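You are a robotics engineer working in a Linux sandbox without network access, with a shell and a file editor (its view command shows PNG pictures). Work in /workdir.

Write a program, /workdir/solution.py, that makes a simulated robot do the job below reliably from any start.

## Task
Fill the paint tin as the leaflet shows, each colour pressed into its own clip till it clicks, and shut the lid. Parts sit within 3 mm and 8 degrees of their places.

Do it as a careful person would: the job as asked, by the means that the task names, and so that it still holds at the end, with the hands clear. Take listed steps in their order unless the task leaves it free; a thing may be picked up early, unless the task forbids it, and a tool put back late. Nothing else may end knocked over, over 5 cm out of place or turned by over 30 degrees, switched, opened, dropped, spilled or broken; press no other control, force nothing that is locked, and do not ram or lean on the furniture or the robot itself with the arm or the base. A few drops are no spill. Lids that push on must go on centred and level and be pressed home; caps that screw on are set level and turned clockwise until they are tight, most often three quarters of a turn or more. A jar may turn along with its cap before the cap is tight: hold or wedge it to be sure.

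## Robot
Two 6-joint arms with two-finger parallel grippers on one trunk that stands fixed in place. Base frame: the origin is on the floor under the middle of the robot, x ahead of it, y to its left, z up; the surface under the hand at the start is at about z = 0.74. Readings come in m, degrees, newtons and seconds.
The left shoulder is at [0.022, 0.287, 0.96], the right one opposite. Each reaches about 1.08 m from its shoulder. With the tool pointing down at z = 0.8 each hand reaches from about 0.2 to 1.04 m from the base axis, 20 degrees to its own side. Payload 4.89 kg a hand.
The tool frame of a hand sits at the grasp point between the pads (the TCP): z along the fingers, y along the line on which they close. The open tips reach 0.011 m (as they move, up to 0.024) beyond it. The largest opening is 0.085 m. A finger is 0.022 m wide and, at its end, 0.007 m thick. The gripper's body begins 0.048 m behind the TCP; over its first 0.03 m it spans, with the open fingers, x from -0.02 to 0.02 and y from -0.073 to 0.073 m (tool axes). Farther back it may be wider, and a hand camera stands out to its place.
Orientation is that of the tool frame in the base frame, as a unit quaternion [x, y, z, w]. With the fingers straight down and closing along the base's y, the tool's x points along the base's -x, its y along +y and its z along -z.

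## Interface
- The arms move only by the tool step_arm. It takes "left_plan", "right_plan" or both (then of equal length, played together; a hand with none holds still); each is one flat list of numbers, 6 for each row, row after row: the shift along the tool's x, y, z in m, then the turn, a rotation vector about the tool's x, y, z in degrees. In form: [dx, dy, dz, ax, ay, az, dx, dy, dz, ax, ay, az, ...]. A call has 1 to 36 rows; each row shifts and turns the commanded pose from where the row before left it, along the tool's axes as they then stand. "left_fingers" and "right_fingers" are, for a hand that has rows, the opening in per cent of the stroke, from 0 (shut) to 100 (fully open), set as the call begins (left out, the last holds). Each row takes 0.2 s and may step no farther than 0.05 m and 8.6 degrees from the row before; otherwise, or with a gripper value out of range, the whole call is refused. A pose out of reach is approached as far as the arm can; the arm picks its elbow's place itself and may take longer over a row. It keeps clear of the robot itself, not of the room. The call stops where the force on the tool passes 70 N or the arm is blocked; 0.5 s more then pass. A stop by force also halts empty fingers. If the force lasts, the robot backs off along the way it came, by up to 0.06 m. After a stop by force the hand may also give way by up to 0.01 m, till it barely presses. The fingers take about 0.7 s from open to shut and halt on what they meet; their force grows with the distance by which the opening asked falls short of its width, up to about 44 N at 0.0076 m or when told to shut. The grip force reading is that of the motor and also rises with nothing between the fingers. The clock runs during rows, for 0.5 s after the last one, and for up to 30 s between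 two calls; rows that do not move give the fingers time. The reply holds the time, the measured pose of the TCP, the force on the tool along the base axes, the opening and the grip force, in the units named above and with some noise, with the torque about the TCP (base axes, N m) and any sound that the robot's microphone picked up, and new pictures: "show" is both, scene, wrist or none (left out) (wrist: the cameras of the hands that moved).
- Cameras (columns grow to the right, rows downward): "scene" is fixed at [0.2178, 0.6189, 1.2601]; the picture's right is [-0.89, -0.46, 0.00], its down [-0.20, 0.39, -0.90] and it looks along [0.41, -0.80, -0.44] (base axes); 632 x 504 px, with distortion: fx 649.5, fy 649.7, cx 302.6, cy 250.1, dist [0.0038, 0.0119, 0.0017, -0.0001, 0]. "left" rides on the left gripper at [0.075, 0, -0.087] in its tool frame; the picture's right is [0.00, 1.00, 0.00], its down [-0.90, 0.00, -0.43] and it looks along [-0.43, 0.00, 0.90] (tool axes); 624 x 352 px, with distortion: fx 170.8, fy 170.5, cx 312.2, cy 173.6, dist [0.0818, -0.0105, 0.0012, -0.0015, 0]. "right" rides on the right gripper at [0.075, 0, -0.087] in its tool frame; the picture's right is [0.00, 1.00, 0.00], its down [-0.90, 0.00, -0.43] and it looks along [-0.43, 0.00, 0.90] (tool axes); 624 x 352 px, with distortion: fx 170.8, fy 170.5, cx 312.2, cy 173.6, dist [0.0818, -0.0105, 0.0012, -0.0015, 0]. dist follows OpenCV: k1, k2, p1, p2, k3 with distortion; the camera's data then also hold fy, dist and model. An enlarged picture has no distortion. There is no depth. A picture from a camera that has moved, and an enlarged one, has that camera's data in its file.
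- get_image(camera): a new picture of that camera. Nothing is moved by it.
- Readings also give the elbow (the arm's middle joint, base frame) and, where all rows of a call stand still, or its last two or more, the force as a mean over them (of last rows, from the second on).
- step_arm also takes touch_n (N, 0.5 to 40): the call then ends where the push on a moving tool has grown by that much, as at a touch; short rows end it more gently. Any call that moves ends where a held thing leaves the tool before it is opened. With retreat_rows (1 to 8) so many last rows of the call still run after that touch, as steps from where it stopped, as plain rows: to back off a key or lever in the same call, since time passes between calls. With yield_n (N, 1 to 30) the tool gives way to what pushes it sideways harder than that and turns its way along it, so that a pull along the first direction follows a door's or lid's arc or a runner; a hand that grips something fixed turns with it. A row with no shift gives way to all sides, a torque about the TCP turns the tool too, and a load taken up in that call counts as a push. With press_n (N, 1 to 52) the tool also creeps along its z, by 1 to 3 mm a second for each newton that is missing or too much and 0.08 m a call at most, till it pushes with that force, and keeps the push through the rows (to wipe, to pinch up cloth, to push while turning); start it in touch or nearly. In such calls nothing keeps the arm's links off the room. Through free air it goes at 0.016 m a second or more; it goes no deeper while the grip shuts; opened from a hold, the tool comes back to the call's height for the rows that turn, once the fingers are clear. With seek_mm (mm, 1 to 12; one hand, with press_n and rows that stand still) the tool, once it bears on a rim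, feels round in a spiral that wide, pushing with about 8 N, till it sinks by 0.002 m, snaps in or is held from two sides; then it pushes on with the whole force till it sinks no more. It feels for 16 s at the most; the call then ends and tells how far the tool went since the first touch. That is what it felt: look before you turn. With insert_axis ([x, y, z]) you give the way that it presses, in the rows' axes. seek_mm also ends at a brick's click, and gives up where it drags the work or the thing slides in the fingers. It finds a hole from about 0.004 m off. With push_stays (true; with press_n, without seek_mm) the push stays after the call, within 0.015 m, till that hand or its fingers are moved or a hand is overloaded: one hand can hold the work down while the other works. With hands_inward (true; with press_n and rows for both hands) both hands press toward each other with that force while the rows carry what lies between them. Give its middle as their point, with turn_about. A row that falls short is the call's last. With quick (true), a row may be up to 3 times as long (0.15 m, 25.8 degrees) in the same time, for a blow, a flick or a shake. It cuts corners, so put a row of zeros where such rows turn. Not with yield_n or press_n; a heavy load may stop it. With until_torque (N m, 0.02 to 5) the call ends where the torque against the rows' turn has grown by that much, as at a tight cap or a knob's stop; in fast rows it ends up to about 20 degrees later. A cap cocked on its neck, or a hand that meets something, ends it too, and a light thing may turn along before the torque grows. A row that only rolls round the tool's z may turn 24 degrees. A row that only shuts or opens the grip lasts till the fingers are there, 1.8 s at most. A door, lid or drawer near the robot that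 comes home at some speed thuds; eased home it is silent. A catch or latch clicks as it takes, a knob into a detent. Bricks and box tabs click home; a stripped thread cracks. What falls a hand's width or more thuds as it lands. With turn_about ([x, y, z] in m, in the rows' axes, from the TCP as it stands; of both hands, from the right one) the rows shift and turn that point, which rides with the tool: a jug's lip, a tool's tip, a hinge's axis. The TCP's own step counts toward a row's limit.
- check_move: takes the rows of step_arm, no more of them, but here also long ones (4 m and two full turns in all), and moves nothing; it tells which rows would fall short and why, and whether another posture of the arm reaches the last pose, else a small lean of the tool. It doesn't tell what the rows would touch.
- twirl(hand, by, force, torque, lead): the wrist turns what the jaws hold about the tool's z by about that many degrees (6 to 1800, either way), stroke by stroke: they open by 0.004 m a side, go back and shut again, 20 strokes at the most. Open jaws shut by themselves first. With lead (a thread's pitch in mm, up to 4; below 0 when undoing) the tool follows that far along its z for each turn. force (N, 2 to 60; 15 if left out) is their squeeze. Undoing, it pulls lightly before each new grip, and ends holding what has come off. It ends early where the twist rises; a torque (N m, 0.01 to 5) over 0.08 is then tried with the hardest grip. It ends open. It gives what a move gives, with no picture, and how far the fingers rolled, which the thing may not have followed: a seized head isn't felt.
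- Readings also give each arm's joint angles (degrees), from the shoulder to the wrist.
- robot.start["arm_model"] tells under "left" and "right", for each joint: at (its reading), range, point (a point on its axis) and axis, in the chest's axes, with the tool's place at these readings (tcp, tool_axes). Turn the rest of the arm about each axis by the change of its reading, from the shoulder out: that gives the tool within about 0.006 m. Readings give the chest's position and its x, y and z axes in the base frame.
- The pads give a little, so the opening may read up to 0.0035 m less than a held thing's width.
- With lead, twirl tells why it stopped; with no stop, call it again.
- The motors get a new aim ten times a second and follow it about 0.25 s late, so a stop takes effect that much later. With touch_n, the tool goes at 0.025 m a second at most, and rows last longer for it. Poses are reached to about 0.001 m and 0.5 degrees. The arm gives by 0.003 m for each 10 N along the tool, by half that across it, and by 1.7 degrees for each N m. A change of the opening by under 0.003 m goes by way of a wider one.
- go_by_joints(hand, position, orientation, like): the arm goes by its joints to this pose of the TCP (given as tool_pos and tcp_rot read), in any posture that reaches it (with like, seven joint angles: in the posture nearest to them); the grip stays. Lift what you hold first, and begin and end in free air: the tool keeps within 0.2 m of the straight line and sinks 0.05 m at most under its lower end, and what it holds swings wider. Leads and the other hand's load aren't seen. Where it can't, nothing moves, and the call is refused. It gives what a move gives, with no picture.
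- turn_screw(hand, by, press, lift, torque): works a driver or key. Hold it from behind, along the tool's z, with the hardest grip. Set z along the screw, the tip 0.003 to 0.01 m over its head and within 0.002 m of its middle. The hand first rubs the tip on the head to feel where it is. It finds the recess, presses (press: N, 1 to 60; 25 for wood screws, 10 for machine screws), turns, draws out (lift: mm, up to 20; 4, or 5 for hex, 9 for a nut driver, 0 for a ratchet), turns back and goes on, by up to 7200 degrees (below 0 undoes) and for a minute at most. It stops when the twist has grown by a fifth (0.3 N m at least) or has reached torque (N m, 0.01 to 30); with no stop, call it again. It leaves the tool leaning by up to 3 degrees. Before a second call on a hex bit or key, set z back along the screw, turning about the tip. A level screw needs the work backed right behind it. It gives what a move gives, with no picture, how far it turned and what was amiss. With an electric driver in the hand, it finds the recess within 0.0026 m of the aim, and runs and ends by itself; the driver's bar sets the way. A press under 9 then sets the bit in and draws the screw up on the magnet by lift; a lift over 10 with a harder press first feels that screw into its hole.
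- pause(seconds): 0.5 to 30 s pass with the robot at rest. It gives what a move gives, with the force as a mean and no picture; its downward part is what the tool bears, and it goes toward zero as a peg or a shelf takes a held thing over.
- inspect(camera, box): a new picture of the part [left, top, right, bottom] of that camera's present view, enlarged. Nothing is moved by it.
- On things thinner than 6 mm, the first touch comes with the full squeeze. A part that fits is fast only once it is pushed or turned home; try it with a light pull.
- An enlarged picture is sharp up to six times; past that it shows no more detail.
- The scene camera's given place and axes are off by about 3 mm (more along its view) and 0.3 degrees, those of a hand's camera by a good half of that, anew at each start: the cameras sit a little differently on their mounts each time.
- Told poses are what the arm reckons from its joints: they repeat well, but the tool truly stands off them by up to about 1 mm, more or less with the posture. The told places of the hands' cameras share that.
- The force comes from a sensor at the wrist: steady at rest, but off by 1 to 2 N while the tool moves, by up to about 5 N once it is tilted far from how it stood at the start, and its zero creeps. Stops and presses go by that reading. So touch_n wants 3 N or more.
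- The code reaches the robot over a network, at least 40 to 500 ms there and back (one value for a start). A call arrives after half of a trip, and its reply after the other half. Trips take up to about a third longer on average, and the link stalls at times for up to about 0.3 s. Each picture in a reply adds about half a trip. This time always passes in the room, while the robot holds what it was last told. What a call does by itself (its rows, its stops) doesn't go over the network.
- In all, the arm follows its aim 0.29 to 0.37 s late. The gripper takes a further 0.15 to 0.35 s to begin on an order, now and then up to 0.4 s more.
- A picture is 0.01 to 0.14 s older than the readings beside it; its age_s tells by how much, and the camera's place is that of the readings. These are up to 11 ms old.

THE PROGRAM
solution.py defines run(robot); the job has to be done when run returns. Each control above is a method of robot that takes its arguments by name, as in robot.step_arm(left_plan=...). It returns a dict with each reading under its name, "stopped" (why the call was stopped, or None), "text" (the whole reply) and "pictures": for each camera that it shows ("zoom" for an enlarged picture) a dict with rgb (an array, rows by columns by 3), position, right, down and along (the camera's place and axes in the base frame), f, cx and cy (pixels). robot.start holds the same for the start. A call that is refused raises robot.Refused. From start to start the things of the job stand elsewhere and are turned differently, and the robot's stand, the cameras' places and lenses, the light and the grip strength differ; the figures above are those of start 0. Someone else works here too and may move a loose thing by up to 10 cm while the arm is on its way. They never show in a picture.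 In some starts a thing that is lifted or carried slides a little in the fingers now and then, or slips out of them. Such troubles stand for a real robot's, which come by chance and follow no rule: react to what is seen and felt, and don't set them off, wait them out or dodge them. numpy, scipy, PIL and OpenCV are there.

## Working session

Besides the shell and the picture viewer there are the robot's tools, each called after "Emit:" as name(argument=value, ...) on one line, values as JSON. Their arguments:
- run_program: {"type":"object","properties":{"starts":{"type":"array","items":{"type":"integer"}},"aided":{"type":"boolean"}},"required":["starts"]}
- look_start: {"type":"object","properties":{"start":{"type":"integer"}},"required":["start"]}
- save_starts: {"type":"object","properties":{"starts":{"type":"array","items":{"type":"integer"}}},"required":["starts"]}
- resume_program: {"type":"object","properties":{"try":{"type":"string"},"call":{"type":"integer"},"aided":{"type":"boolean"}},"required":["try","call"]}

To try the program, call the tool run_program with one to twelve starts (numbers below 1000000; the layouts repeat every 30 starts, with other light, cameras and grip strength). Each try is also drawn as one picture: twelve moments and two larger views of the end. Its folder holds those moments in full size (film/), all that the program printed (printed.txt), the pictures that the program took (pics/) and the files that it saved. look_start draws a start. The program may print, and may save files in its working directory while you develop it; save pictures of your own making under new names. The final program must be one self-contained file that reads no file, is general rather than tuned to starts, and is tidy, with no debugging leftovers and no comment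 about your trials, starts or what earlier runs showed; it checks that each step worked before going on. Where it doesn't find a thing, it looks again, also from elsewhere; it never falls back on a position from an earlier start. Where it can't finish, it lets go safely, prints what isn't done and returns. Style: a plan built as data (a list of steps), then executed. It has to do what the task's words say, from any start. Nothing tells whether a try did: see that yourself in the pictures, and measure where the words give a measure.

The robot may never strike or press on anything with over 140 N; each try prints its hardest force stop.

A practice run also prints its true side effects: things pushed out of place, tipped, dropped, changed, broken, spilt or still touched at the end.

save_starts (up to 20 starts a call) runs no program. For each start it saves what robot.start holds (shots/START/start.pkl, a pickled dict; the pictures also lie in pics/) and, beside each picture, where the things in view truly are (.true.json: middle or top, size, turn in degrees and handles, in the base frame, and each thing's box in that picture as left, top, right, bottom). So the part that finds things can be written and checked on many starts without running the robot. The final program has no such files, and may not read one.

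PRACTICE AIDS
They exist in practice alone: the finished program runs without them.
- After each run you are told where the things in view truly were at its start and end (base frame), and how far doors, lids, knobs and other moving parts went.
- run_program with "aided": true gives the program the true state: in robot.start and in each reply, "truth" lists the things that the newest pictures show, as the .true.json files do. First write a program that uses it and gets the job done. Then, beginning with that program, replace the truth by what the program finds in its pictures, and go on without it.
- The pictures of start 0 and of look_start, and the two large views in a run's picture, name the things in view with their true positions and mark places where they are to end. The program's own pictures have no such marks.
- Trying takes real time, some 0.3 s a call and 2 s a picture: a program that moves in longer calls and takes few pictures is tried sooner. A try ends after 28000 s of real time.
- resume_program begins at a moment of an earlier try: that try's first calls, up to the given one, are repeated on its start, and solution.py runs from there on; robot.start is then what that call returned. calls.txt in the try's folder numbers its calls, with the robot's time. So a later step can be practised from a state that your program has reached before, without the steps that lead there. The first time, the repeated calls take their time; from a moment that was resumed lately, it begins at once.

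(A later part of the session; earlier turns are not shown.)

```bash
cd /workdir; wc -l src/*.py; cat src/f_job.py
```

```text
  385 src/a_geometry.py
   92 src/b_fallen.py
  296 src/c_things.py
  259 src/d_hands.py
  305 src/e_bench.py
  536 src/f_job.py
 1873 total


# ---------------------------------------------------------------- the job

ATTEMPTS = 14
FLUSH = 0.55  # the most by which a block in its clip seems to stand proud
SURVEY = [(700, -180, 0), (700, -390, -15), (700, 30, -15), (800, -180, -15),  # x, y and lean of the hand
          (780, -390, -15), (760, 30, -15), (560, -180, 0), (560, -390, 0), (560, 30, 0)]
NUDGES = [(0, 0), (0, 0), (1.1, 0), (-1.1, 0), (0, 1), (0, -1), (2, 0), (-2, 0), (1, 1), (-1, -1), (1, -1), (-1, 1)]


class Job:
    def __init__(self, robot):
        self.link = Link(robot)
        self.hands = [Hand(self.link, name) for name in ('right', 'left')]
        self.hand = self.hands[1]
        self.bench = Bench(self.hands)
        self.held = None

    # ------------------------------------------------------------ getting about

    def travel(self, goal, opening=None):
        """Take the working hand to a pose; with a part in it, keep low where there is a way."""
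        hand, tin = self.hand, self.bench.tin
        widening = 0 if opening is None or self.held else opening - hand.opening
        if widening < -3.2:
            self.go(opening=opening)
        spheres = gripper_spheres(hand.opening)
        if self.held:
            corners = self.held.part.kind.corners(inverse(self.held.hold), 0)
            spheres = np.vstack([spheres, np.c_[corners, np.zeros(8)]])
        detours = [end @ pose(z=-back) for end in (hand.aim, goal) for back in (50, 110)]
        detours += [raised(end, TABLE + z - end[2, 3]) for end in (hand.aim, goal) for z in (190, 335)]
        if tin is not None and self.held:
            ring = apply(tin, [[x, y, 0] for x in (-180, 0, 180) for y in (-10, 200)])
            detours += [pose(x - end[0, 3], y - end[1, 3]) @ end for x, y, _ in ring for end in (hand.aim, goal)]
        way = hand.route(goal, spheres, self.bench.boxes(), detours, climb_cost=4 if self.held else 0)
        self.go(*way, step=36 if self.held else 45, still=1)
        if widening > 3.2:
            self.go(opening=opening)

    def go(self, *targets, **manner):
        stopped = self.hand.move(*targets, **manner)
        if stopped:
            raise Trouble(stopped.split(';')[0])
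        if targets and abs(untwist(inverse(targets[-1]) @ self.hand.tool)).max() > 4:
            raise Trouble(f'the {self.hand.name} hand fell short of its pose')

    def park(self):
        self.travel(pose(380, self.hand.shoulder[1], TABLE + 440) @ FLIP)

    def hands_in_turn(self):
        return sorted(self.hands, key=lambda hand: hand is not self.hand)

    def use(self, hand):
        if hand is not self.hand:
            self.park()
            self.hand = hand
        for x, y in ((430, 330), (430, 200), (520, 260)):
            if not hand.calibrated:
                self.travel(pose(x, np.copysign(y, hand.shoulder[1]), TABLE + 230) @ FLIP, STROKE)
                hand.calibrate()
        if not hand.calibrated:
            raise Trouble(f'the {hand.name} camera does not show its fingers')

    # ------------------------------------------------------------ looking

    def blinds(self, without=None):
        """What may stand between the working hand's camera and a part or the tray."""
        boxes = self.bench.room + self.bench.lid_boxes() + self.bench.part_boxes(without) + self.hand.finger_boxes()
        if self.held and self.held.part is not without:
            boxes.append(self.held.part.kind.box(self.hand.tool @ inverse(self.held.hold)))
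        return boxes

    def find_tin(self):
        """Find the tin and, the first time, the leaflet that stands behind it and the wall beside the table."""
        self.use(self.hands[0])
        views, found = [], False
        for x, y, lean in SURVEY:
            self.travel(pose(x, y, TABLE + 350) @ tilt(about_y=lean) @ FLIP, STROKE)
            views.append(self.hand.overview())
            found = found or self.spot_tin(views[-1])
            if found and (self.bench.room or len(views) > 2 and self.map_room(views)):
                return
        raise Trouble('the tin or the leaflet was not found')

    def spot_tin(self, view):
        for guess in spot(view, TIN.pattern, TABLE, [])[:3]:
            sighting = measure_either_way(self.hand.look(TIN.corners(guess, 15)), self.bench.tray(), guess, [], 12)
            if sighting.good:
                self.bench.tin = sighting.frame
                return True
        return False

    def map_room(self, views):
        bench = self.bench
        x, y, _ = bench.tin[:3, 3]
        blinds = [(frame, half + 6) for frame, half in bench.fixed_boxes()]
        foot, score = locate_leaflet(views, pose(x + 260, y, TABLE), blinds)
        if score < 0.55:
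            return False
        bench.room = [(foot @ LEAFLET_LEAN @ pose(*LEAFLET_HALF * [1, 0, 1]), LEAFLET_HALF)]
        outward = pose(x, y - 200, TABLE, -90)
        wall = straight_border(views, outward, blinds + bench.room)
        if wall is not None:
            bench.room.append((outward @ pose(wall + 100), np.array([100, 1000, 1000])))
        return True

    def missing(self, kinds=KINDS):
        held = self.held and self.held.part
        return [part for part in self.bench.parts.values()
                if self.bench.place_of(part) is None and part is not held and part.kind in kinds]

    def find_parts(self):
        self.use(self.hands[0])
        self.search(self.missing(), self.bench.tin[:3, 3] - [70, 0, 0], 400, looks=24)
        if self.missing():
            raise Trouble('not found: ' + ', '.join(part.name for part in self.missing()))
        self.bench.work_area = cv2.convexHull(np.float32([frame[:2, 3] for frame, _ in self.bench.part_boxes()]))

    def find_again(self, part):
        """Look for a part that was moved or has fallen: closely where it was last seen, then farther around."""
        ring = [part.last_seen + 115 * pose(yaw=angle)[:3, 0] for angle in range(0, 360, 60)]
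        nearby = [(self.look_closely, part.last_seen), (self.sweep, 130, 3)]
        efforts = [*(nearby if len(part.misses) < 3 else reversed(nearby)),
                   *((self.look_closely, centre) for centre in ring), (self.sweep, 400, 12)]
        for effort, *arguments in efforts:
            effort(part, *arguments)
            if part not in self.missing():
                return
        raise Trouble(f'the {part.name} was not found again')

    def sweep(self, part, radius, looks):
        """Search the table for a part, then look closely at whatever was seen lying there unexplained."""
        known = [(frame, half + 5) for frame, half in self.bench.boxes()]
        places = [place for view in self.search([part], part.last_seen, radius, looks)
                  for place in oddities(view, TABLE + 8, known) if self.bench.depth_in_work_area(place) > -50]
        for _ in range(looks):
            if places and part in self.missing():
                nearest = min(places, key=lambda place: np.linalg.norm(place - part.last_seen))
                places = [place for place in places if np.linalg.norm(place - nearest) > 45]
                self.look_closely(part, nearest)

    def look_around(self, points, margin):
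        """Pictures of some points and a margin about them, from up to four sides."""
        views, field = [], (points + grid((-margin, margin), (-margin, margin), 0).reshape(4, 1, 3)).reshape(-1, 3)
        for hand in self.hands_in_turn():
            for tool in [] if views else self.bench.close_viewpoints(hand, points):
                self.use(hand)
                with suppress(Trouble):
                    self.travel(tool, STROKE)
                    views.append(hand.look(field))
        self.bench.align(views)
        return views

    def look_closely(self, part, centre):
        """Look about a centre for a part that may lie there any way up."""
        bench, centre = self.bench, np.r_[centre[:2], TABLE + 15]
        views = self.look_around(centre + grid((-30, 0, 30), (-30, 0, 30), 0).reshape(-1, 3), 55)
        if part.kind is BLOCK and bench.height_in_clip(part, views) < POCKET_DEPTH - 1:
            part.seated = True
        elif len(views) > 2:
            ground = bench.fixed_boxes() + bench.brush_rest
            frame, score = locate_fallen(views, part.kind, centre, 72, ground, bench.part_boxes())
            if score > part.kind.solid.least:
                part.frame = settled(part.kind, frame)
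                part.seated = part.kind is not BLOCK and bench.off_seat(part, frame) < 2.6

    def search(self, wanted, centre, radius, looks):
        """Look over the table about a centre, each time from where most is left to see; gives the pictures."""
        cells = grid(np.arange(310, 960, 16), np.arange(-600, 330, 16), TABLE + 12).reshape(-1, 3)
        cells = cells[(box_distances(self.bench.fixed_boxes(), cells) > 14)
                      & ~hidden_from(np.array([0, centre[1], TABLE + 50]), self.bench.room, cells)]
        weights = np.exp(-(np.linalg.norm((cells - centre)[:, :2], axis=1) / radius) ** 4) + 0.002
        options, views = self.bench.viewpoints(cells), []
        for _ in range(looks):
            if not set(wanted) & set(self.missing()):
                break
            gains = [weights[seen].sum() * (1 if hand is self.hand else 0.3) * (1.7 if tool[2, 3] < TABLE + 300 else 1)
                     for hand, tool, seen in options]
            hand, tool, seen = options.pop(int(np.argmax(gains)))
            with suppress(Trouble):
                self.use(hand)
                self.travel(tool, STROKE)
                views.append(hand.overview())
                self.take_in(views[-1])
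                weights[seen] *= 0.02
        return views

    def take_in(self, view):
        """Look closer at whatever in an overview may be a missing part."""
        bench = self.bench
        blinds = bench.fixed_boxes() + [(bench.tin, np.array([96, 60, 16]))]
        for rank, kind in enumerate(KINDS):
            for guess in spot(view, kind.pattern, TABLE + kind.level, blinds)[:16] if self.missing([kind]) else []:
                known = bench.part_boxes(kinds=KINDS[:rank + 1]) + ([] if kind is BRUSH else bench.brush_rest)
                if self.missing([kind]) and box_distances(known, guess[:3, 3]) > 8:
                    self.identify(kind, guess)

    def identify(self, kind, guess):
        view, blinds = self.hand.look(kind.corners(guess, 35 if kind is BRUSH else 10)), self.bench.fixed_boxes()
        sighting = measure_either_way(view, kind, guess, blinds)
        if not sighting.clear:
            return
        for other in self.bench.parts.values():
            if other.frame is not None and not other.seated and apart(other.frame, sighting.frame) < 12:
                other.lose(near=other.frame)
        if kind is BLOCK:
            part = self.bench.parts[colour_name(face_colour(view, sighting.frame, blinds))]
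        else:
            part = next(part for part in self.bench.parts.values() if part.kind is kind)
        if not part.seated:
            part.frame = sighting.frame
        if kind is BRUSH and not self.bench.brush_rest:
            self.bench.brush_rest = [(sighting.frame @ pose(kind.middle_x, 0, -2.4), np.array([50, 15, 7.5]))]

    def confirm(self, part, frame):
        """The exact pose of a part that the hand hovers over, if it still lies there."""
        view = self.hand.look(part.kind.corners(frame, 12))
        sighting = measure(view, part.kind, frame, self.blinds(), 7)
        if not sighting.fair:
            raise Trouble('it is not where it was')
        if part.kind is BLOCK:
            seen = self.bench.parts[colour_name(face_colour(view, sighting.frame, self.blinds()))]
            if seen is not part and not seen.seated:
                seen.frame = sighting.frame
                raise Trouble(f'the {seen.name} block lies there')
        return sighting.frame

    def check_tin(self, seat):
        """Measure the tray anew about a seat, and by its size the camera's height; false if it is not there."""
        bench, ends = self.bench, np.clip([seat[0, 3] - 125, seat[0, 3] + 125], -98, 98)
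        view = self.hand.look(apply(bench.tin, [[x, y, 10] for x in ends for y in (-62, 62)]))
        for height in (0, 1.5, -1.5):
            sighting = measure(view, bench.tray(), raised(bench.tin, height), self.blinds(), 8, 2.5, LEVEL)
            if sighting.good:
                rise = sighting.frame[2, 3] - TABLE
                self.hand.correct_mount(view, pose(z=-0.7 * rise))
                bench.tin = measure(view, bench.tray(), raised(sighting.frame, -rise), self.blinds(), 1, 0).frame
                return True
        return False

    def check_hold(self):
        """Measure how the held part sits between the fingers, in which it may have slid or tipped."""
        grasp, hand = self.held, self.hand
        kind, guess = grasp.part.kind, hand.tool @ inverse(grasp.hold)
        view = hand.look(kind.corners(guess, 8))
        fingers = hand.finger_boxes()
        sighting = measure(view, kind, guess, fingers, 5, 4)
        if kind is BLOCK or not (sighting.good or kind is BRUSH):
            slid = max((measure(view, kind, guess @ pose(z=z), fingers, 5, 4, LEVEL) for z in (0, -2, -4, 2)),
                       key=lambda other: sum(other.shares))
            if not sighting.good or abs(slid.frame[2, 3] - guess[2, 3]) > 1.3:
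                sighting = slid
        if sighting.good:
            grasp.hold = inverse(sighting.frame) @ hand.tool
        return grasp.holds() and (sighting.good or kind is not BLOCK)

    def shows_in_seat(self, part):
        seat = self.bench.tin @ part.seat
        sighting = measure(self.hand.look(part.kind.corners(seat, 10)), part.kind, seat, self.blinds(without=part), 4)
        return sighting.fair and self.bench.off_seat(part, sighting.frame) < 2.6

    # ------------------------------------------------------------ handling parts

    def choose_grasp(self, part, bench):
        def doubt(grasp):
            tool = part.frame @ grasp.hold
            return grasp.cost + 40 * sum(abs(untwist(inverse(miss) @ tool)).max() < 12 for miss in part.misses)

        if tumbled(part.kind, part.frame):
            grasps = righting_grasps(part, part.frame)
        else:
            grasps = upright_grasps(part, range(-40, 41, 10))
        best, least = None, np.inf
        hopeful = (grasp for grasp in sorted(grasps, key=doubt) if doubt(grasp) < least)
        for grasp in bench.workable(part, part.frame, hopeful):
            hand = grasp.hand
            roll = hand.posture([part.frame @ grasp.hold]).roll[0]
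            effort = doubt(grasp) + abs(roll) / 30 + 12 * (hand is not self.hand) + 14 * (hand.name == 'left')
            if effort < least:
                best, least = grasp, effort
        return best

    def pick(self, grasp):
        part, hand, frame = grasp.part, grasp.hand, grasp.part.frame
        part.misses += (frame @ grasp.hold,)
        self.use(hand)
        self.travel(frame @ grasp.hold @ HOVER, grasp.open)
        part.lose(near=frame)
        if grasp.rest is None:
            frame = self.confirm(part, frame)
        tool = frame @ grasp.hold
        self.go(tool @ pose(z=-24), step=12)
        hand.move(tool, step=4, touch=6, still=1)
        if np.linalg.norm((hand.tool - tool)[:3, 3]) < 2.5:
            hand.move(opening=grasp.shut, bearing=True)
        if not grasp.holds():
            self.let_go(grasp.open)
            raise Trouble('the fingers did not close on it')
        grasp.hold = grasp.hold @ twist(untwist(inverse(tool) @ hand.tool) * [1, 0, 1, 0, 1, 0])
        self.held = grasp
        if grasp.rest is None:
            self.check_hold()
        lifts = [raised(hand.aim, height) for height in np.linspace(8, CARRY_HEIGHT, 4)]
        free = hand.clearances(lifts, gripper_spheres(hand.opening), self.bench.boxes()).min() > 5
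        self.go(lifts[-1] if free else hand.aim @ pose(z=-CARRY_HEIGHT), step=12)
        part.misses = part.misses[:-1]

    def let_go(self, opening, back=45):
        self.held = None
        self.hand.move(opening=opening, bearing=True)
        self.go(self.hand.aim @ pose(z=-back), step=12)

    def set_down(self):
        """Put the held part on a free place of the table, to take it anew from there."""
        grasp, hand = self.held, self.hand
        frame = self.bench.resting_place(grasp, hand.tool @ inverse(grasp.hold))
        self.travel(raised(frame, CARRY_HEIGHT) @ grasp.hold)
        self.go(raised(frame, 12) @ grasp.hold, step=10)
        hand.move(raised(frame, -6) @ grasp.hold, step=1.2, touch=4)
        grasp.part.lose(near=frame)
        self.let_go(grasp.open)
        if grasp.rest is None:
            grasp.part.frame = frame

    def stage(self):
        """Bring the held part to wait over its seat, and measure the tray and the part from there."""
        grasp = self.held
        self.travel(self.bench.tin @ staging(grasp.seat) @ grasp.hold)
        if not self.check_tin(grasp.seat):
            self.recover()
            self.find_tin()
            raise Trouble('the tray did not show where it had been')
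        if not self.check_hold():
            raise Trouble('it does not sit in the fingers as it was taken')

    def insert(self):
        grasp, bench = self.held, self.bench
        part, seat = grasp.part, grasp.seat
        for x, y in NUDGES:
            self.stage()
            self.go(bench.tin @ entry(seat) @ grasp.hold, step=12)
            if self.press_home(bench.tin @ pose(x, y) @ seat):
                part.seated = True
                if part.kind is BLOCK:
                    self.hand.move(raised(self.hand.aim, -1.0), bearing=True)
                self.let_go(grasp.width + 3.5, back=10)
            self.go(bench.tin @ entry(seat) @ grasp.hold, bench.tin @ staging(seat) @ grasp.hold, step=12, still=1)
            if part.seated:
                if part.kind is not BLOCK and not self.shows_in_seat(part):
                    part.lose(near=bench.place_of(part))
                return
        raise Trouble('it does not go in')

    def press_home(self, frame):
        """Lower the held part into a seat; true once it is down, and for a block, has clicked."""
        grasp, hand, kind = self.held, self.hand, self.held.part.kind
        clicks = self.link.heard['snap']
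        self.go(raised(frame, 13) @ grasp.hold, step=4)
        hand.move(raised(frame, POCKET_DEPTH + 2) @ grasp.hold, step=2, touch=4, still=1)
        hand.move(raised(frame, kind.lowest) @ grasp.hold, step=0.7, touch=4, bearing=True)
        height = (inverse(frame) @ hand.tool @ inverse(grasp.hold))[2, 3]
        if kind is not BLOCK:
            return height < POCKET_DEPTH / 2 + max(kind.lowest, 0)
        if height < POCKET_DEPTH - 1 and self.link.heard['snap'] == clicks:
            hand.move(raised(frame, -8) @ grasp.hold, step=0.7, touch=12, bearing=True)
        return self.link.heard['snap'] > clicks

    def press(self, point, force):
        """Press on a point with the finger tips; gives how far above it they came to rest."""
        hand, tool = self.bench.pressing_pose(point, self.hands_in_turn())
        self.use(hand)
        self.travel(raised(tool, 35), PRESS_OPENING)
        hand.move(raised(tool, 6), step=4, touch=5)
        hand.move(raised(tool, -10), step=0.7, touch=force, bearing=True)
        height = hand.tool[2, 3] - tool[2, 3]
        self.go(raised(tool, 35), step=12)
        return height

    def clicks_owed(self):
        """By how many the clips that were heard to take, and not to let go, fall short of the blocks in them."""
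        return max(len(self.bench.seated_blocks()) - self.link.heard['snap'] + self.link.heard['pop'], 0)

    def secure_clips(self):
        """Press home each block that stands proud and, while a click is owed, also those that lie flush."""
        bench, start = self.bench, self.hand.tool
        blocks = sorted(bench.seated_blocks(), key=lambda part: apart(bench.place_of(part), start))
        for force in (10, 16, 24):
            views = self.look_around(bench.clip_tops(), 42)
            heights = {part: bench.height_in_clip(part, views) for part in blocks}
            proud = [part for part in blocks if FLUSH < heights[part] < np.inf]
            if not proud and not self.clicks_owed():
                return
            for part in sorted(blocks, key=lambda part: part not in proud):
                if part in proud or self.clicks_owed():
                    self.press(apply(bench.place_of(part), BLOCK_TOP), force)
        for part in blocks if self.clicks_owed() else []:
            if heights[part] > FLUSH:
                part.lose(near=bench.place_of(part))
        if self.clicks_owed():
            print('Every block has been pressed and lies flush, but not every clip was heard to click.')
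            self.link.heard['snap'] += self.clicks_owed()

    def fit(self, name):
        """Bring one part into its seat; after a mishap, find it anew and try again."""
        part = self.bench.parts[name]
        for _ in range(ATTEMPTS):
            if part in self.missing():
                self.find_again(part)
            try:
                if not part.seated:
                    self.advance(part)
                if self.clicks_owed():
                    self.secure_clips()
                if part.seated:
                    return
            except Trouble as trouble:
                print(f'{name}: {trouble}; trying again')
                self.recover()
        raise Trouble(f'the {name} could not be seated')

    def advance(self, part):
        """Take a loose part to its seat, or to where a hand can take it as the seat requires."""
        bench = self.bench
        grasp = self.choose_grasp(part, bench)
        if grasp is None or grasp.cost > TIGHT:
            ajar = copy(bench)
            ajar.lid_angle = LID_AJAR
            freed = self.choose_grasp(part, ajar)
            if freed and (grasp is None or freed.cost < grasp.cost - TIGHT):
                self.swing_lid(LID_AJAR)
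                grasp = freed
        if grasp is None:
            part.lose(near=part.frame)
        else:
            self.pick(grasp)
            if grasp.seat is None or bench.lid_angle < LID_OPEN:
                self.set_down()
            else:
                self.insert()
        if bench.lid_angle < LID_OPEN:
            self.swing_lid(LID_OPEN)

    def recover(self):
        """Get the hand empty and into free air."""
        for _ in range(3):
            if self.held and self.held.holds():
                with suppress(Trouble):
                    self.set_down()
        if self.held and self.held.holds():
            self.hand.move(raised(self.hand.aim, TABLE - self.hand.aim[2, 3]), step=3, touch=4)
        if self.held:
            self.held.part.lose(near=self.hand.earlier)
            self.held = None
            self.hand.move(opening=self.hand.opening + 4)
        if self.hand.aim[2, 3] < TABLE + 60:
            self.hand.move(self.hand.aim @ HOVER, step=12)

    def not_in_place(self):
        """The parts that do not show in their seats from any side."""
        bench, doubtful = self.bench, list(self.bench.parts.values())
        tools = bench.close_viewpoints(self.hand, bench.clip_tops())
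        for tool in sorted(tools, key=lambda tool: apart(tool @ self.hand.camera, bench.tin)):
            if doubtful:
                self.travel(tool, STROKE)
                if self.check_tin(pose()):
                    doubtful = [part for part in doubtful if not (part.seated and self.shows_in_seat(part))]
        return doubtful

    def review(self):
        """Look the filled tray over, and seat anew whatever is loose or does not show in its place."""
        bench = self.bench
        for _ in range(4):
            with suppress(Trouble):
                self.secure_clips()
                doubtful = self.not_in_place()
                if not doubtful:
                    return
                self.find_tin()
                for part in doubtful if len(doubtful) < len(bench.parts) else []:
                    part.lose(near=bench.tin @ part.seat)
                    self.fit(part.name)
        raise Trouble('the tray does not look as the leaflet shows')

    # ------------------------------------------------------------ the lid

    def swing_lid(self, angle):
        hand, gap, tools = self.bench.lid_way(angle, self.hands_in_turn())
        self.use(hand)
        self.travel(tools[0], gap)
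        self.go(tools[1], step=5, touch=6)
        hand.move(*tools[2:-1], touch=8)
        self.go(hand.aim @ HOVER, step=6)
        self.bench.lid_angle = angle

    def shut_lid(self):
        """Lead the lid down, and feel with a light press near its front that it is shut."""
        for _ in range(3):
            with suppress(Trouble):
                self.swing_lid(0)
                if abs(self.press(apply(self.bench.tin, [0, -40, SHUT_HEIGHT]), 5)) < 2.2:
                    return
            self.recover()
            self.bench.lid_angle = LID_OPEN
            with suppress(Trouble):
                self.find_tin()
        raise Trouble('the lid does not shut')

    def withdraw(self):
        with suppress(Trouble):
            self.recover()
            self.park()


PLAN = [
    ('find the tin', Job.find_tin, ()),
    ('find the parts', Job.find_parts, ()),
    *((f'press the {colour} block into its clip', Job.fit, (colour,)) for colour in COLOURS),
    *((f'put the {name} in its place', Job.fit, (name,)) for name in ('dipper', 'pad', 'brush')),
    ('look the tray over', Job.review, ()),
    ('shut the lid', Job.shut_lid, ()),
]


def run(robot):
    job = Job(robot)
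    for index, (_, action, arguments) in enumerate(PLAN):
        try:
            action(job, *arguments)
        except Trouble as trouble:
            print(f'Stopped: {trouble}. Not done: ' + '; '.join(step[0] for step in PLAN[index:]) + '.')
            break
    else:
        print('The tin is filled and shut.')
    job.withdraw()
```

```bash
cd /workdir; cat src/a_geometry.py src/b_fallen.py
```

```text
"""Fill the travel paint tin as its leaflet shows and shut the lid.

Lengths are in mm and angles in degrees, except in what goes to or comes from the robot.
Poses are 4x4 matrices. The tin's frame lies on the table under the middle of its tray,
with x toward the pockets of pad and dipper, and y toward the hinge.
"""
import heapq
from collections import Counter, namedtuple
from contextlib import suppress
from copy import copy
from dataclasses import dataclass, replace
from functools import cache
from itertools import combinations, product

import cv2
import numpy as np
from scipy import ndimage
from scipy.optimize import least_squares
from scipy.spatial.transform import Rotation

# ---------------------------------------------------------------- poses

UP = np.array([0.0, 0.0, 1.0])


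def pose(x=0.0, y=0.0, z=0.0, yaw=0.0):
    c, s = np.cos(np.radians(yaw)), np.sin(np.radians(yaw))
    return np.array([[c, -s, 0, x], [s, c, 0, y], [0, 0, 1, z], [0, 0, 0, 1]])


def tilt(about_x=0.0, about_y=0.0):
    return twist([0, 0, 0, about_x, about_y, 0])


def twist(values):
    """The pose of a shift and a rotation vector."""
    result = np.eye(4)
    result[:3, :3] = Rotation.from_rotvec(values[3:6], degrees=True).as_matrix()
    result[:3, 3] = values[:3]
    return result


def untwist(frame):
    return np.r_[frame[:3, 3], Rotation.from_matrix(frame[:3, :3]).as_rotvec(degrees=True)]


def inverse(frame):
    return np.linalg.inv(frame)


def apply(frame, points):
    return np.asarray(points, float) @ frame[:3, :3].T + frame[:3, 3]


def yaw_of(frame):
    return np.degrees(np.arctan2(-frame[0, 1], frame[1, 1]))


def lean_of(frame):
    return np.degrees(np.arccos(np.clip(abs(frame[2, 2]), 0, 1)))


def raised(frame, height):
    return pose(z=height) @ frame


def apart(first, second):
    return np.linalg.norm(first[:2, 3] - second[:2, 3])


def wrap(angle, period=360.0):
    return (angle + period / 2) % period - period / 2


def grid(xs, ys, z):
    """Points at one height, with x along the columns and y along the rows."""
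    x, y = np.meshgrid(xs, ys)
    return np.stack([x, y, np.full(x.shape, z)], -1).astype(float)


FACES = [tilt(), tilt(180), tilt(90), tilt(-90), tilt(0, 90), tilt(0, -90)]

# ---------------------------------------------------------------- boxes: (middle pose, half sizes)


def box_distances(boxes, points):
    nearest = np.full(points.shape[:-1], np.inf)
    for frame, half in boxes:
        beyond = abs((points - frame[:3, 3]) @ frame[:3, :3]) - half
        distance = np.linalg.norm(np.maximum(beyond, 0), axis=-1) + np.minimum(beyond.max(-1), 0)
        nearest = np.minimum(nearest, distance)
    return nearest


def hidden_from(eye, boxes, points):
    hidden = np.zeros(points.shape[:-1], bool)
    for frame, half in boxes:
        start = (eye - frame[:3, 3]) @ frame[:3, :3]
        ray = (points - eye) @ frame[:3, :3] + 1e-9
        first, second = (-start - half) / ray, (half - start) / ray
        enter, leave = np.minimum(first, second).max(-1), np.maximum(first, second).min(-1)
        hidden |= (enter < leave) & (enter < 1) & (leave > 0)
    return hidden


# ---------------------------------------------------------------- pictures


class View:
    """A picture with its camera; mount is the camera's true pose in its told frame."""

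    def __init__(self, picture, mount=None):
        self.rgb = picture['rgb'].astype(np.float32)
        self.focal = np.array([picture['f'], picture.get('fy', picture['f'])])
        self.middle = np.array([picture['cx'], picture['cy']])
        self.dist = picture.get('dist')
        self.size = np.array(self.rgb.shape[1::-1])
        axes = np.column_stack([picture['right'], picture['down'], picture['along']])
        self.told = np.eye(4)
        self.told[:3, :3] = Rotation.from_matrix(axes).as_matrix()
        self.told[:3, 3] = 1000 * np.asarray(picture['position'])
        self.frame = self.told if mount is None else self.told @ mount

    def project(self, points, frame=None):
        local = apply(inverse(self.frame if frame is None else frame), points)
        depth = np.maximum(local[..., 2], 1e-3)
        x, y = np.clip(local[..., 0] / depth, -2.2, 2.2), np.clip(local[..., 1] / depth, -1.5, 1.5)
        if self.dist is not None:
            k1, k2, p1, p2, k3 = self.dist
            r = x * x + y * y
            gain = 1 + r * (k1 + r * (k2 + r * k3))
            x, y = (x * gain + 2 * p1 * x * y + p2 * (r + 2 * x * x),
                    y * gain + p1 * (r + 2 * y * y) + 2 * p2 * x * y)
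        return np.stack([x, y], -1) * self.focal + self.middle

    def contains(self, points):
        pixels = self.project(points)
        return ((pixels > 1) & (pixels < self.size - 2)).all(-1)

    def sample(self, points):
        """Colours at a grid of points in the room."""
        pixels = self.project(points).astype(np.float32).reshape(len(points), -1, 2)
        colours = cv2.remap(self.rgb, pixels[..., 0], pixels[..., 1], cv2.INTER_CUBIC,
                            borderMode=cv2.BORDER_REPLICATE)
        return colours.reshape(points.shape)

    def tinted(self, tint):
        """The same view, its brightness replaced by a function of the colour."""
        view = copy(self)
        view.rgb = np.dstack([np.clip(60 + 50 * tint(cv2.GaussianBlur(self.rgb, (0, 0), 1)), 0, 255)] * 3)
        return view

    def pixel_size(self, point):
        return apply(inverse(self.frame), point)[2] / self.focal[0]

    def footprint(self, z):
        """Where the corners of an enlarged picture lie on a level plane."""
        corners = (np.array([[0, 0], [0, 1], [1, 0], [1, 1]]) * self.size - self.middle) / self.focal
        rays = np.c_[corners, np.ones(4)] @ self.frame[:3, :3].T
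        return self.frame[:2, 3] + rays[:, :2] * (self.frame[2, 3] - z) / np.maximum(-rays[:, 2:], 0.7)

    def hides(self, boxes, points):
        return hidden_from(self.frame[:3, 3], boxes, points)


# ---------------------------------------------------------------- fitting outlines
# An outline has one row for each point on an edge: x, y, z, the level normal's x and y, when the
# edge counts, the radius with which it is rounded, and how the picture changes along the normal.

ALWAYS, TOP, FOOT = 0, 1, -1  # a wall's top counts where the wall is hidden, its foot where it shows
EITHER, BRIGHTER, DARKER = 0, 1, -1


def rectangle(x, y, z, half_x, half_y, side=1, counts=TOP, rounding=0.0, change=EITHER, spacing=5.0):
    rows = []
    for sign in (-1, 1):
        for t in np.linspace(-1, 1, int(2 * half_y / spacing) + 1) * (half_y - 2.3):
            rows.append([x + sign * half_x, y + t, z, side * sign, 0, counts, rounding, change])
        for t in np.linspace(-1, 1, int(2 * half_x / spacing) + 1) * (half_x - 2.3):
            rows.append([x + t, y + sign * half_y, z, 0, side * sign, counts, rounding, change])
    return np.array(rows, float)


def circle(x, y, z, radius, side=1, counts=TOP):
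    angles = np.linspace(0, 2 * np.pi, 32, endpoint=False)
    return np.array([[x + radius * c, y + radius * s, z, side * c, side * s, counts, 0, EITHER]
                     for c, s in zip(np.cos(angles), np.sin(angles))], float)


def edge_profiles(view, frame, outline, reach):
    """Offsets along the normals, and there each outline point's step in colour; over 1, it is no grain."""
    points, normals = apply(frame, outline[:, :3]), outline[:, 3:5] @ frame[:3, :2].T
    step = view.pixel_size(points.mean(0)) / 3
    count = int(reach / step) + 4
    offsets = np.arange(-count, count + 1) * step
    sideways = np.cross(frame[:3, 2], normals)[:, None, None] * np.linspace(-1.2, 1.2, 7)[:, None]
    colours = view.sample(points[:, None, None] + normals[:, None, None] * offsets[:, None, None] + sideways).mean(2)
    slopes = 3 * ndimage.gaussian_filter1d(colours, 2.0, axis=1, order=1, mode='nearest')
    slopes *= slopes * outline[:, 7, None, None] >= 0
    grain = 1.8 + colours.mean((1, 2))[:, None] / 70
    return offsets, np.linalg.norm(slopes, axis=2) / grain


def in_sight(view, frame, outline, boxes):
    """The rows of an outline that show in a view, rounded edges moved out to their contour."""
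    to_eye = apply(inverse(frame), view.frame[:3, 3]) - outline[:, :3]
    slant = np.arctan2((to_eye[:, :2] * outline[:, 3:5]).sum(1), to_eye[:, 2])[:, None]
    bulge = outline[:, 6:7] * np.c_[outline[:, 3:5] * np.cos(slant), -np.sin(slant)]
    outline = np.c_[outline[:, :3] + bulge, outline[:, 3:]][slant[:, 0] * outline[:, 5] <= 0]
    points = apply(frame, outline[:, :3])
    return outline[view.contains(points) & ~view.hides(boxes, points)]


def search_outline(view, frame, outline, reach, turn, boxes=()):
    """The shift and turn in the outline's plane that lay it best on the picture's edges."""
    outline = in_sight(view, frame, outline, boxes)
    if len(outline) < 8:
        return frame
    radius = np.linalg.norm(outline[:, :2], axis=1).max()
    step = max(view.pixel_size(frame[:3, 3]), 0.25)
    offsets, strength = edge_profiles(view, frame, outline, 1.5 * reach + radius * np.radians(turn))
    strength = np.sqrt(ndimage.gaussian_filter1d(strength, 0.5 * step / (offsets[1] - offsets[0]), axis=1))
    line = np.arange(-int(reach / step), int(reach / step) + 1) * step
    shifts = np.stack(np.meshgrid(line, line), -1).reshape(-1, 2)
    lever = outline[:, 0] * outline[:, 4] - outline[:, 1] * outline[:, 3]
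    along, rows, found = shifts @ outline[:, 3:5].T, np.arange(len(outline)), []
    for yaw in np.linspace(-turn, turn, 2 * int(radius * np.radians(turn) / step / 1.5) + 1):
        index = np.rint((along + lever * np.radians(yaw) - offsets[0]) / (offsets[1] - offsets[0]))
        score = strength[rows, np.clip(index.astype(int), 0, len(offsets) - 1)].sum(1)
        found.append((score.max(), *shifts[score.argmax()], yaw))
    _, x, y, yaw = max(found)
    return frame @ pose(x, y, 0, yaw)


@dataclass
class Match:
    """Points of an outline, paired with the edges found for them in a view."""
    view: View
    frame: np.ndarray
    points: np.ndarray
    pixels: np.ndarray
    normals: np.ndarray
    strengths: np.ndarray
    sought: int

    def errors(self, frame):
        return ((self.view.project(apply(frame, self.points)) - self.pixels) * self.normals).sum(1)

    def share(self, within=0.3):
        """The part of the outline in sight that has an edge within so many mm."""
        limit = max(0.7, within / self.view.pixel_size(self.frame[:3, 3]))
        return np.sum(abs(self.errors(self.frame)) < limit) / max(self.sought, 3)


def match_outline(view, frame, outline, reach, boxes):
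    outline = in_sight(view, frame, outline, boxes)
    if not len(outline):
        return Match(view, frame, np.zeros((0, 3)), np.zeros((0, 2)), np.zeros((0, 2)), np.zeros(0), 0)
    offsets, strength = edge_profiles(view, frame, outline, reach)
    peaks = (strength * (strength == ndimage.maximum_filter1d(strength, 3, axis=1)))[:, 2:-2]
    far = ((apply(inverse(frame), view.frame[:3, 3])[:2] - outline[:, :2]) * outline[:, 3:5]).sum(1) < 0
    enough = np.where(far & (outline[:, 7] != EITHER), np.maximum(0.12 * peaks.max(1), 2), np.inf)
    peak = np.minimum(peaks, enough[:, None]).argmax(1) + 2  # against a background, the innermost clear step
    before, top, after = (strength[np.arange(len(peak)), peak + k] for k in (-1, 0, 1))
    good = (top > 1) & (top >= before) & (top >= after)
    fraction = 0.5 * (after - before) / np.maximum(2 * top - before - after, 1e-6)
    offset = offsets[peak] + np.clip(fraction, -1, 1) * (offsets[1] - offsets[0])
    normals = np.c_[outline[:, 3:5], np.zeros(len(outline))]
    edge = outline[:, :3] + normals * offset[:, None]
    pixels = view.project(apply(frame, edge))
    run = view.project(apply(frame, edge + np.cross([0, 0, 1], normals))) - pixels
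    across = np.c_[run[:, 1], -run[:, 0]] / np.maximum(np.linalg.norm(run, axis=1), 1e-9)[:, None]
    return Match(view, frame, outline[good, :3], pixels[good], across[good], top[good], len(outline))


FLAT, LEVEL = (0, 1, 5), (0, 1, 2, 5)


def fit_outline(view, frame, outline, free, boxes=(), reaches=(0.55, 0.45, 0.35)):
    """Refine those of a pose's six freedoms that are named in free."""
    def moved(values):
        change = np.zeros(6)
        change[list(free)] = values
        return frame @ twist(change)

    for reach in reaches:
        match = match_outline(view, frame, outline, reach, boxes)
        if len(match.points) < 8:
            break
        solved = least_squares(lambda v: np.r_[match.errors(moved(v)), 0.1 * v], np.zeros(len(free)),
                               loss='soft_l1', f_scale=0.25, max_nfev=20)
        frame = match.frame = moved(solved.x)
    return match


# ---------------------------------------------------------------- spotting things


@dataclass
class Pattern:
    """A thing's look from above: pairs of patches (x, y, width, length), the first richer in a tint."""
    height: float
    tint: object
    pairs: list
    step: float
    yaws: range
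    least: float


def balance(*weights):
    return lambda rgb: np.log(np.maximum(rgb, 0) + 8) @ np.float32(weights)


def yellowness(rgb):
    return np.log(np.maximum(rgb @ np.float32([1, 1, -2]), 0) + 30)


def strips(half_x, half_y, offsets, width, trim):
    """A pair of strips along each side of a rectangle, at two offsets outward."""
    return ([[(sign * (half_x + out), 0, width, 2 * (half_y - trim)) for out in offsets] for sign in (-1, 1)]
            + [[(0, sign * (half_y + out), 2 * (half_x - trim), width) for out in offsets] for sign in (-1, 1)])


def weakest_contrast(image, pattern):
    means = {}

    def patch(x, y, *size):
        if size not in means:
            counts = [int(length / pattern.step) | 1 for length in size]
            means[size] = cv2.sepFilter2D(image, -1, *(np.full(count, 1 / count) for count in counts))
        return np.roll(means[size], (-round(y / pattern.step), -round(x / pattern.step)), (0, 1))

    weakest = np.full_like(image, np.inf)
    for rich, poor in pattern.pairs:
        np.minimum(weakest, patch(*rich) - patch(*poor), out=weakest)
    return weakest


def spot(view, pattern, level, boxes):
    """Rough poses, the likeliest first, of what looks like the pattern and stands at that level."""
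    corners = view.footprint(level + pattern.height)
    middle = (corners.max(0) + corners.min(0)) / 2
    count = int(np.linalg.norm(corners - middle, axis=1).max() / pattern.step)
    line = np.arange(-count, count + 1) * pattern.step
    points = grid(middle[0] + line, middle[1] + line, level + pattern.height)
    shown = view.contains(points)
    shown[shown] = ~view.hides(boxes, points[shown])
    tint = np.where(shown, pattern.tint(view.sample(points)), np.nan).astype(np.float32)
    found, poses = [], []
    for yaw in pattern.yaws:
        turn = cv2.getRotationMatrix2D((count, count), yaw, 1)
        score = weakest_contrast(cv2.warpAffine(tint, turn, tint.shape, borderValue=np.nan), pattern)
        score = np.fmax(score, 0)
        peaks = np.argwhere((score > pattern.least) & (score == cv2.dilate(score, np.ones((7, 7)))))
        found += [(score[row, column], yaw, line[column], line[row]) for row, column in peaks]
    for _, yaw, x, y in sorted(found, reverse=True):
        frame = pose(*middle, level, yaw) @ pose(x, y)
        if all(apart(frame, other) > 17 for other in poses):
            poses.append(frame)
    return poses


def oddities(view, level, boxes):
    """The places at a level where something that is none of the boxes stands out in colour from its ground."""
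    corners = view.footprint(level)
    points = grid(*(np.arange(low, high, 2) for low, high in zip(corners.min(0), corners.max(0))), level)
    colours = np.uint8(np.clip(view.sample(points), 0, 255))
    shown = view.contains(points) & ~view.hides(boxes, points)
    colours[~shown] = np.median(colours[shown], axis=0)
    odd = shown & (np.log((colours + 8.0) / (cv2.medianBlur(colours, 41) + 8.0)).std(2) > 0.11)
    share = cv2.GaussianBlur(np.float32(odd), (0, 0), 3)
    return list(points[(share > 0.3) & (share == cv2.dilate(share, np.ones((15, 15))))])


def straight_border(views, frame, boxes):
    """How far along a frame's x the wood first gives way to something greyer in a straight line, if it does."""
    xs, ys = np.arange(0, 400, 2), np.arange(-328, 330, 4)
    points = apply(frame, grid(xs, ys, 0))
    jump = np.full((len(ys), len(xs) - 4), np.nan)
    for view in views:
        grey = np.where(view.contains(points) & ~view.hides(boxes, points),
                        cv2.blur(balance(-1, 0, 1)(view.sample(points)), (1, 3)), np.nan)
        jump = np.fmax(jump, grey[:, 4:] - grey[:, :-4])
    lines = np.flatnonzero(ndimage.binary_opening(jump > 0.2, np.ones((10, 1))).sum(0) >= 20)
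    return xs[lines[0]] + 7 if len(lines) else None


# ---------------------------------------------------------------- finding a thing that lies any way up


@dataclass
class Solid:
    """A thing's look from all sides, about its middle."""
    edges: np.ndarray  # for each sample: point, direction, and the normals of the faces that meet there
    radii: np.ndarray  # where not zero, the sample is the contour of a cylinder about that line
    marks: np.ndarray  # for each: two points and their face's normal
    evidence: object  # from the colours at a mark's points: how much they speak for this way round
    least: float  # the score from which it counts as found
    tint: object = None
    other_way: tuple = (-1, 1, -1)  # the half turn that leaves its shape alike


def box_edges(half):
    rows = []
    for axis, first, second, share in product(range(3), (-1, 1), (-1, 1), (-0.75, 0, 0.75)):
        along, one, other = np.roll(np.eye(3), -axis, 0) * [[1], [first], [second]]
        rows.append([(share * along + one + other) * half, along, one, other])
    return np.array(rows), np.zeros(len(rows))


def cylinder_edges(axis, radius, half_length, around, lengthwise):
    along, one, other = np.roll(np.eye(3), -axis, 0)
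    outward = [np.cos(a) * one + np.sin(a) * other for a in np.arange(around) * 2 * np.pi / around]
    rims = [[radius * out + half_length * end, np.cross(along, out), out, end]
            for out in outward for end in (along, -along)]
    sides = [[share * half_length * along, along, one, -one] for share in np.linspace(-0.85, 0.85, lengthwise)]
    return np.array(rims + 2 * sides), np.repeat([0, radius, -radius], [len(rims), lengthwise, lengthwise])


def edge_field(view, blur):
    """For each pixel, how clear an edge is there, with twice its normal's angle as the phase."""
    smooth = cv2.GaussianBlur(view.rgb, (0, 0), 0.8)
    slopes = (cv2.Scharr(smooth, -1, 1, 0) + 1j * cv2.Scharr(smooth, -1, 0, 1)) / 32
    field = (slopes ** 2).sum(2) / (1.8 + smooth.mean(2) / 70) ** 2
    field *= abs(field) ** 0.1 / (abs(field) + 3)
    field = ndimage.gaussian_filter(field, blur)
    return np.pad(field / (abs(field) + 0.5) * 1.5, 1)


def edge_score(view, field, solid, turns, places):
    """For many poses at once, how well the solid's edges lie on those of a picture."""
    to_camera = view.frame[:3, :3].T
    local = np.einsum('nij,kfj->fink', np.float32(to_camera @ turns), np.float32(solid.edges), optimize=True)
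    points, along = local[0] + np.float32(to_camera @ (places - view.frame[:3, 3]).T)[:, :, None], local[1]
    shown = np.minimum((points * local[2]).sum(0), (points * local[3]).sum(0)) <= 0
    across = np.cross(points, along, axis=0)
    length = np.linalg.norm(across, axis=0) + 1e-6
    points += across * (np.float32(solid.radii) / length)
    column, row = (np.clip(points[k] / points[2] * view.focal[k] + view.middle[k] + 1.5, 0, view.size[k] + 1)
                   for k in (0, 1))
    normal = across[0] - 1j * across[1]
    agreement = (field[row.astype(int), column.astype(int)] * (normal / (abs(normal) + 1e-6)) ** 2).real
    weights = shown * length
    return (agreement * weights).sum(1) / weights.sum(1)


def mark_score(view, solid, frame):
    to_eye = view.frame[:3, 3] - frame[:3, 3]
    facing = solid.marks[:, 2] @ frame[:3, :3].T @ to_eye / np.linalg.norm(to_eye)
    colours = view.sample(apply(frame, solid.marks[:, :2]))
    return np.mean(np.clip(2 * facing - 0.3, 0, 1) * solid.evidence(colours[:, 0], colours[:, 1]))


def improve_guesses(views, solid, turns, places, doubt, stages):
    """Vary many guesses at random, keeping ever fewer; gives the best pose and its score."""
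    random = np.random.default_rng(0)
    views = [view.tinted(solid.tint) if solid.tint else view for view in views]
    for blur, kept, rounds in stages:
        fields = [edge_field(view, blur / view.pixel_size(places[0])) for view in views]

        def scored(some_turns, some_places):
            fits = [edge_score(*pair, solid, some_turns, some_places) for pair in zip(views, fields)]
            return np.mean(fits, 0) - doubt(some_turns, some_places)

        scores = np.concatenate([scored(turns[k:k + 1000], places[k:k + 1000]) for k in range(0, len(turns), 1000)])
        best = np.argsort(-scores)[:kept]
        turns, places, scores = turns[best], places[best], scores[best]
        for _ in range(rounds):
            steps = random.normal(size=(2, len(best), 3)) * random.uniform(0.1, 1.4, (2, len(best), 1)) * blur
            new_turns = Rotation.from_rotvec(steps[0] / abs(solid.edges[:, 0]).max()).as_matrix() @ turns
            new_places = places + steps[1] * [0.6, 0.6, 1.4]
            new_scores = scored(new_turns, new_places)
            better = new_scores > scores
            turns[better], places[better], scores[better] = new_turns[better], new_places[better], new_scores[better]
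    frame = pose(*places[scores.argmax()])
    frame[:3, :3] = turns[scores.argmax()]
    return frame, scores.max()
```

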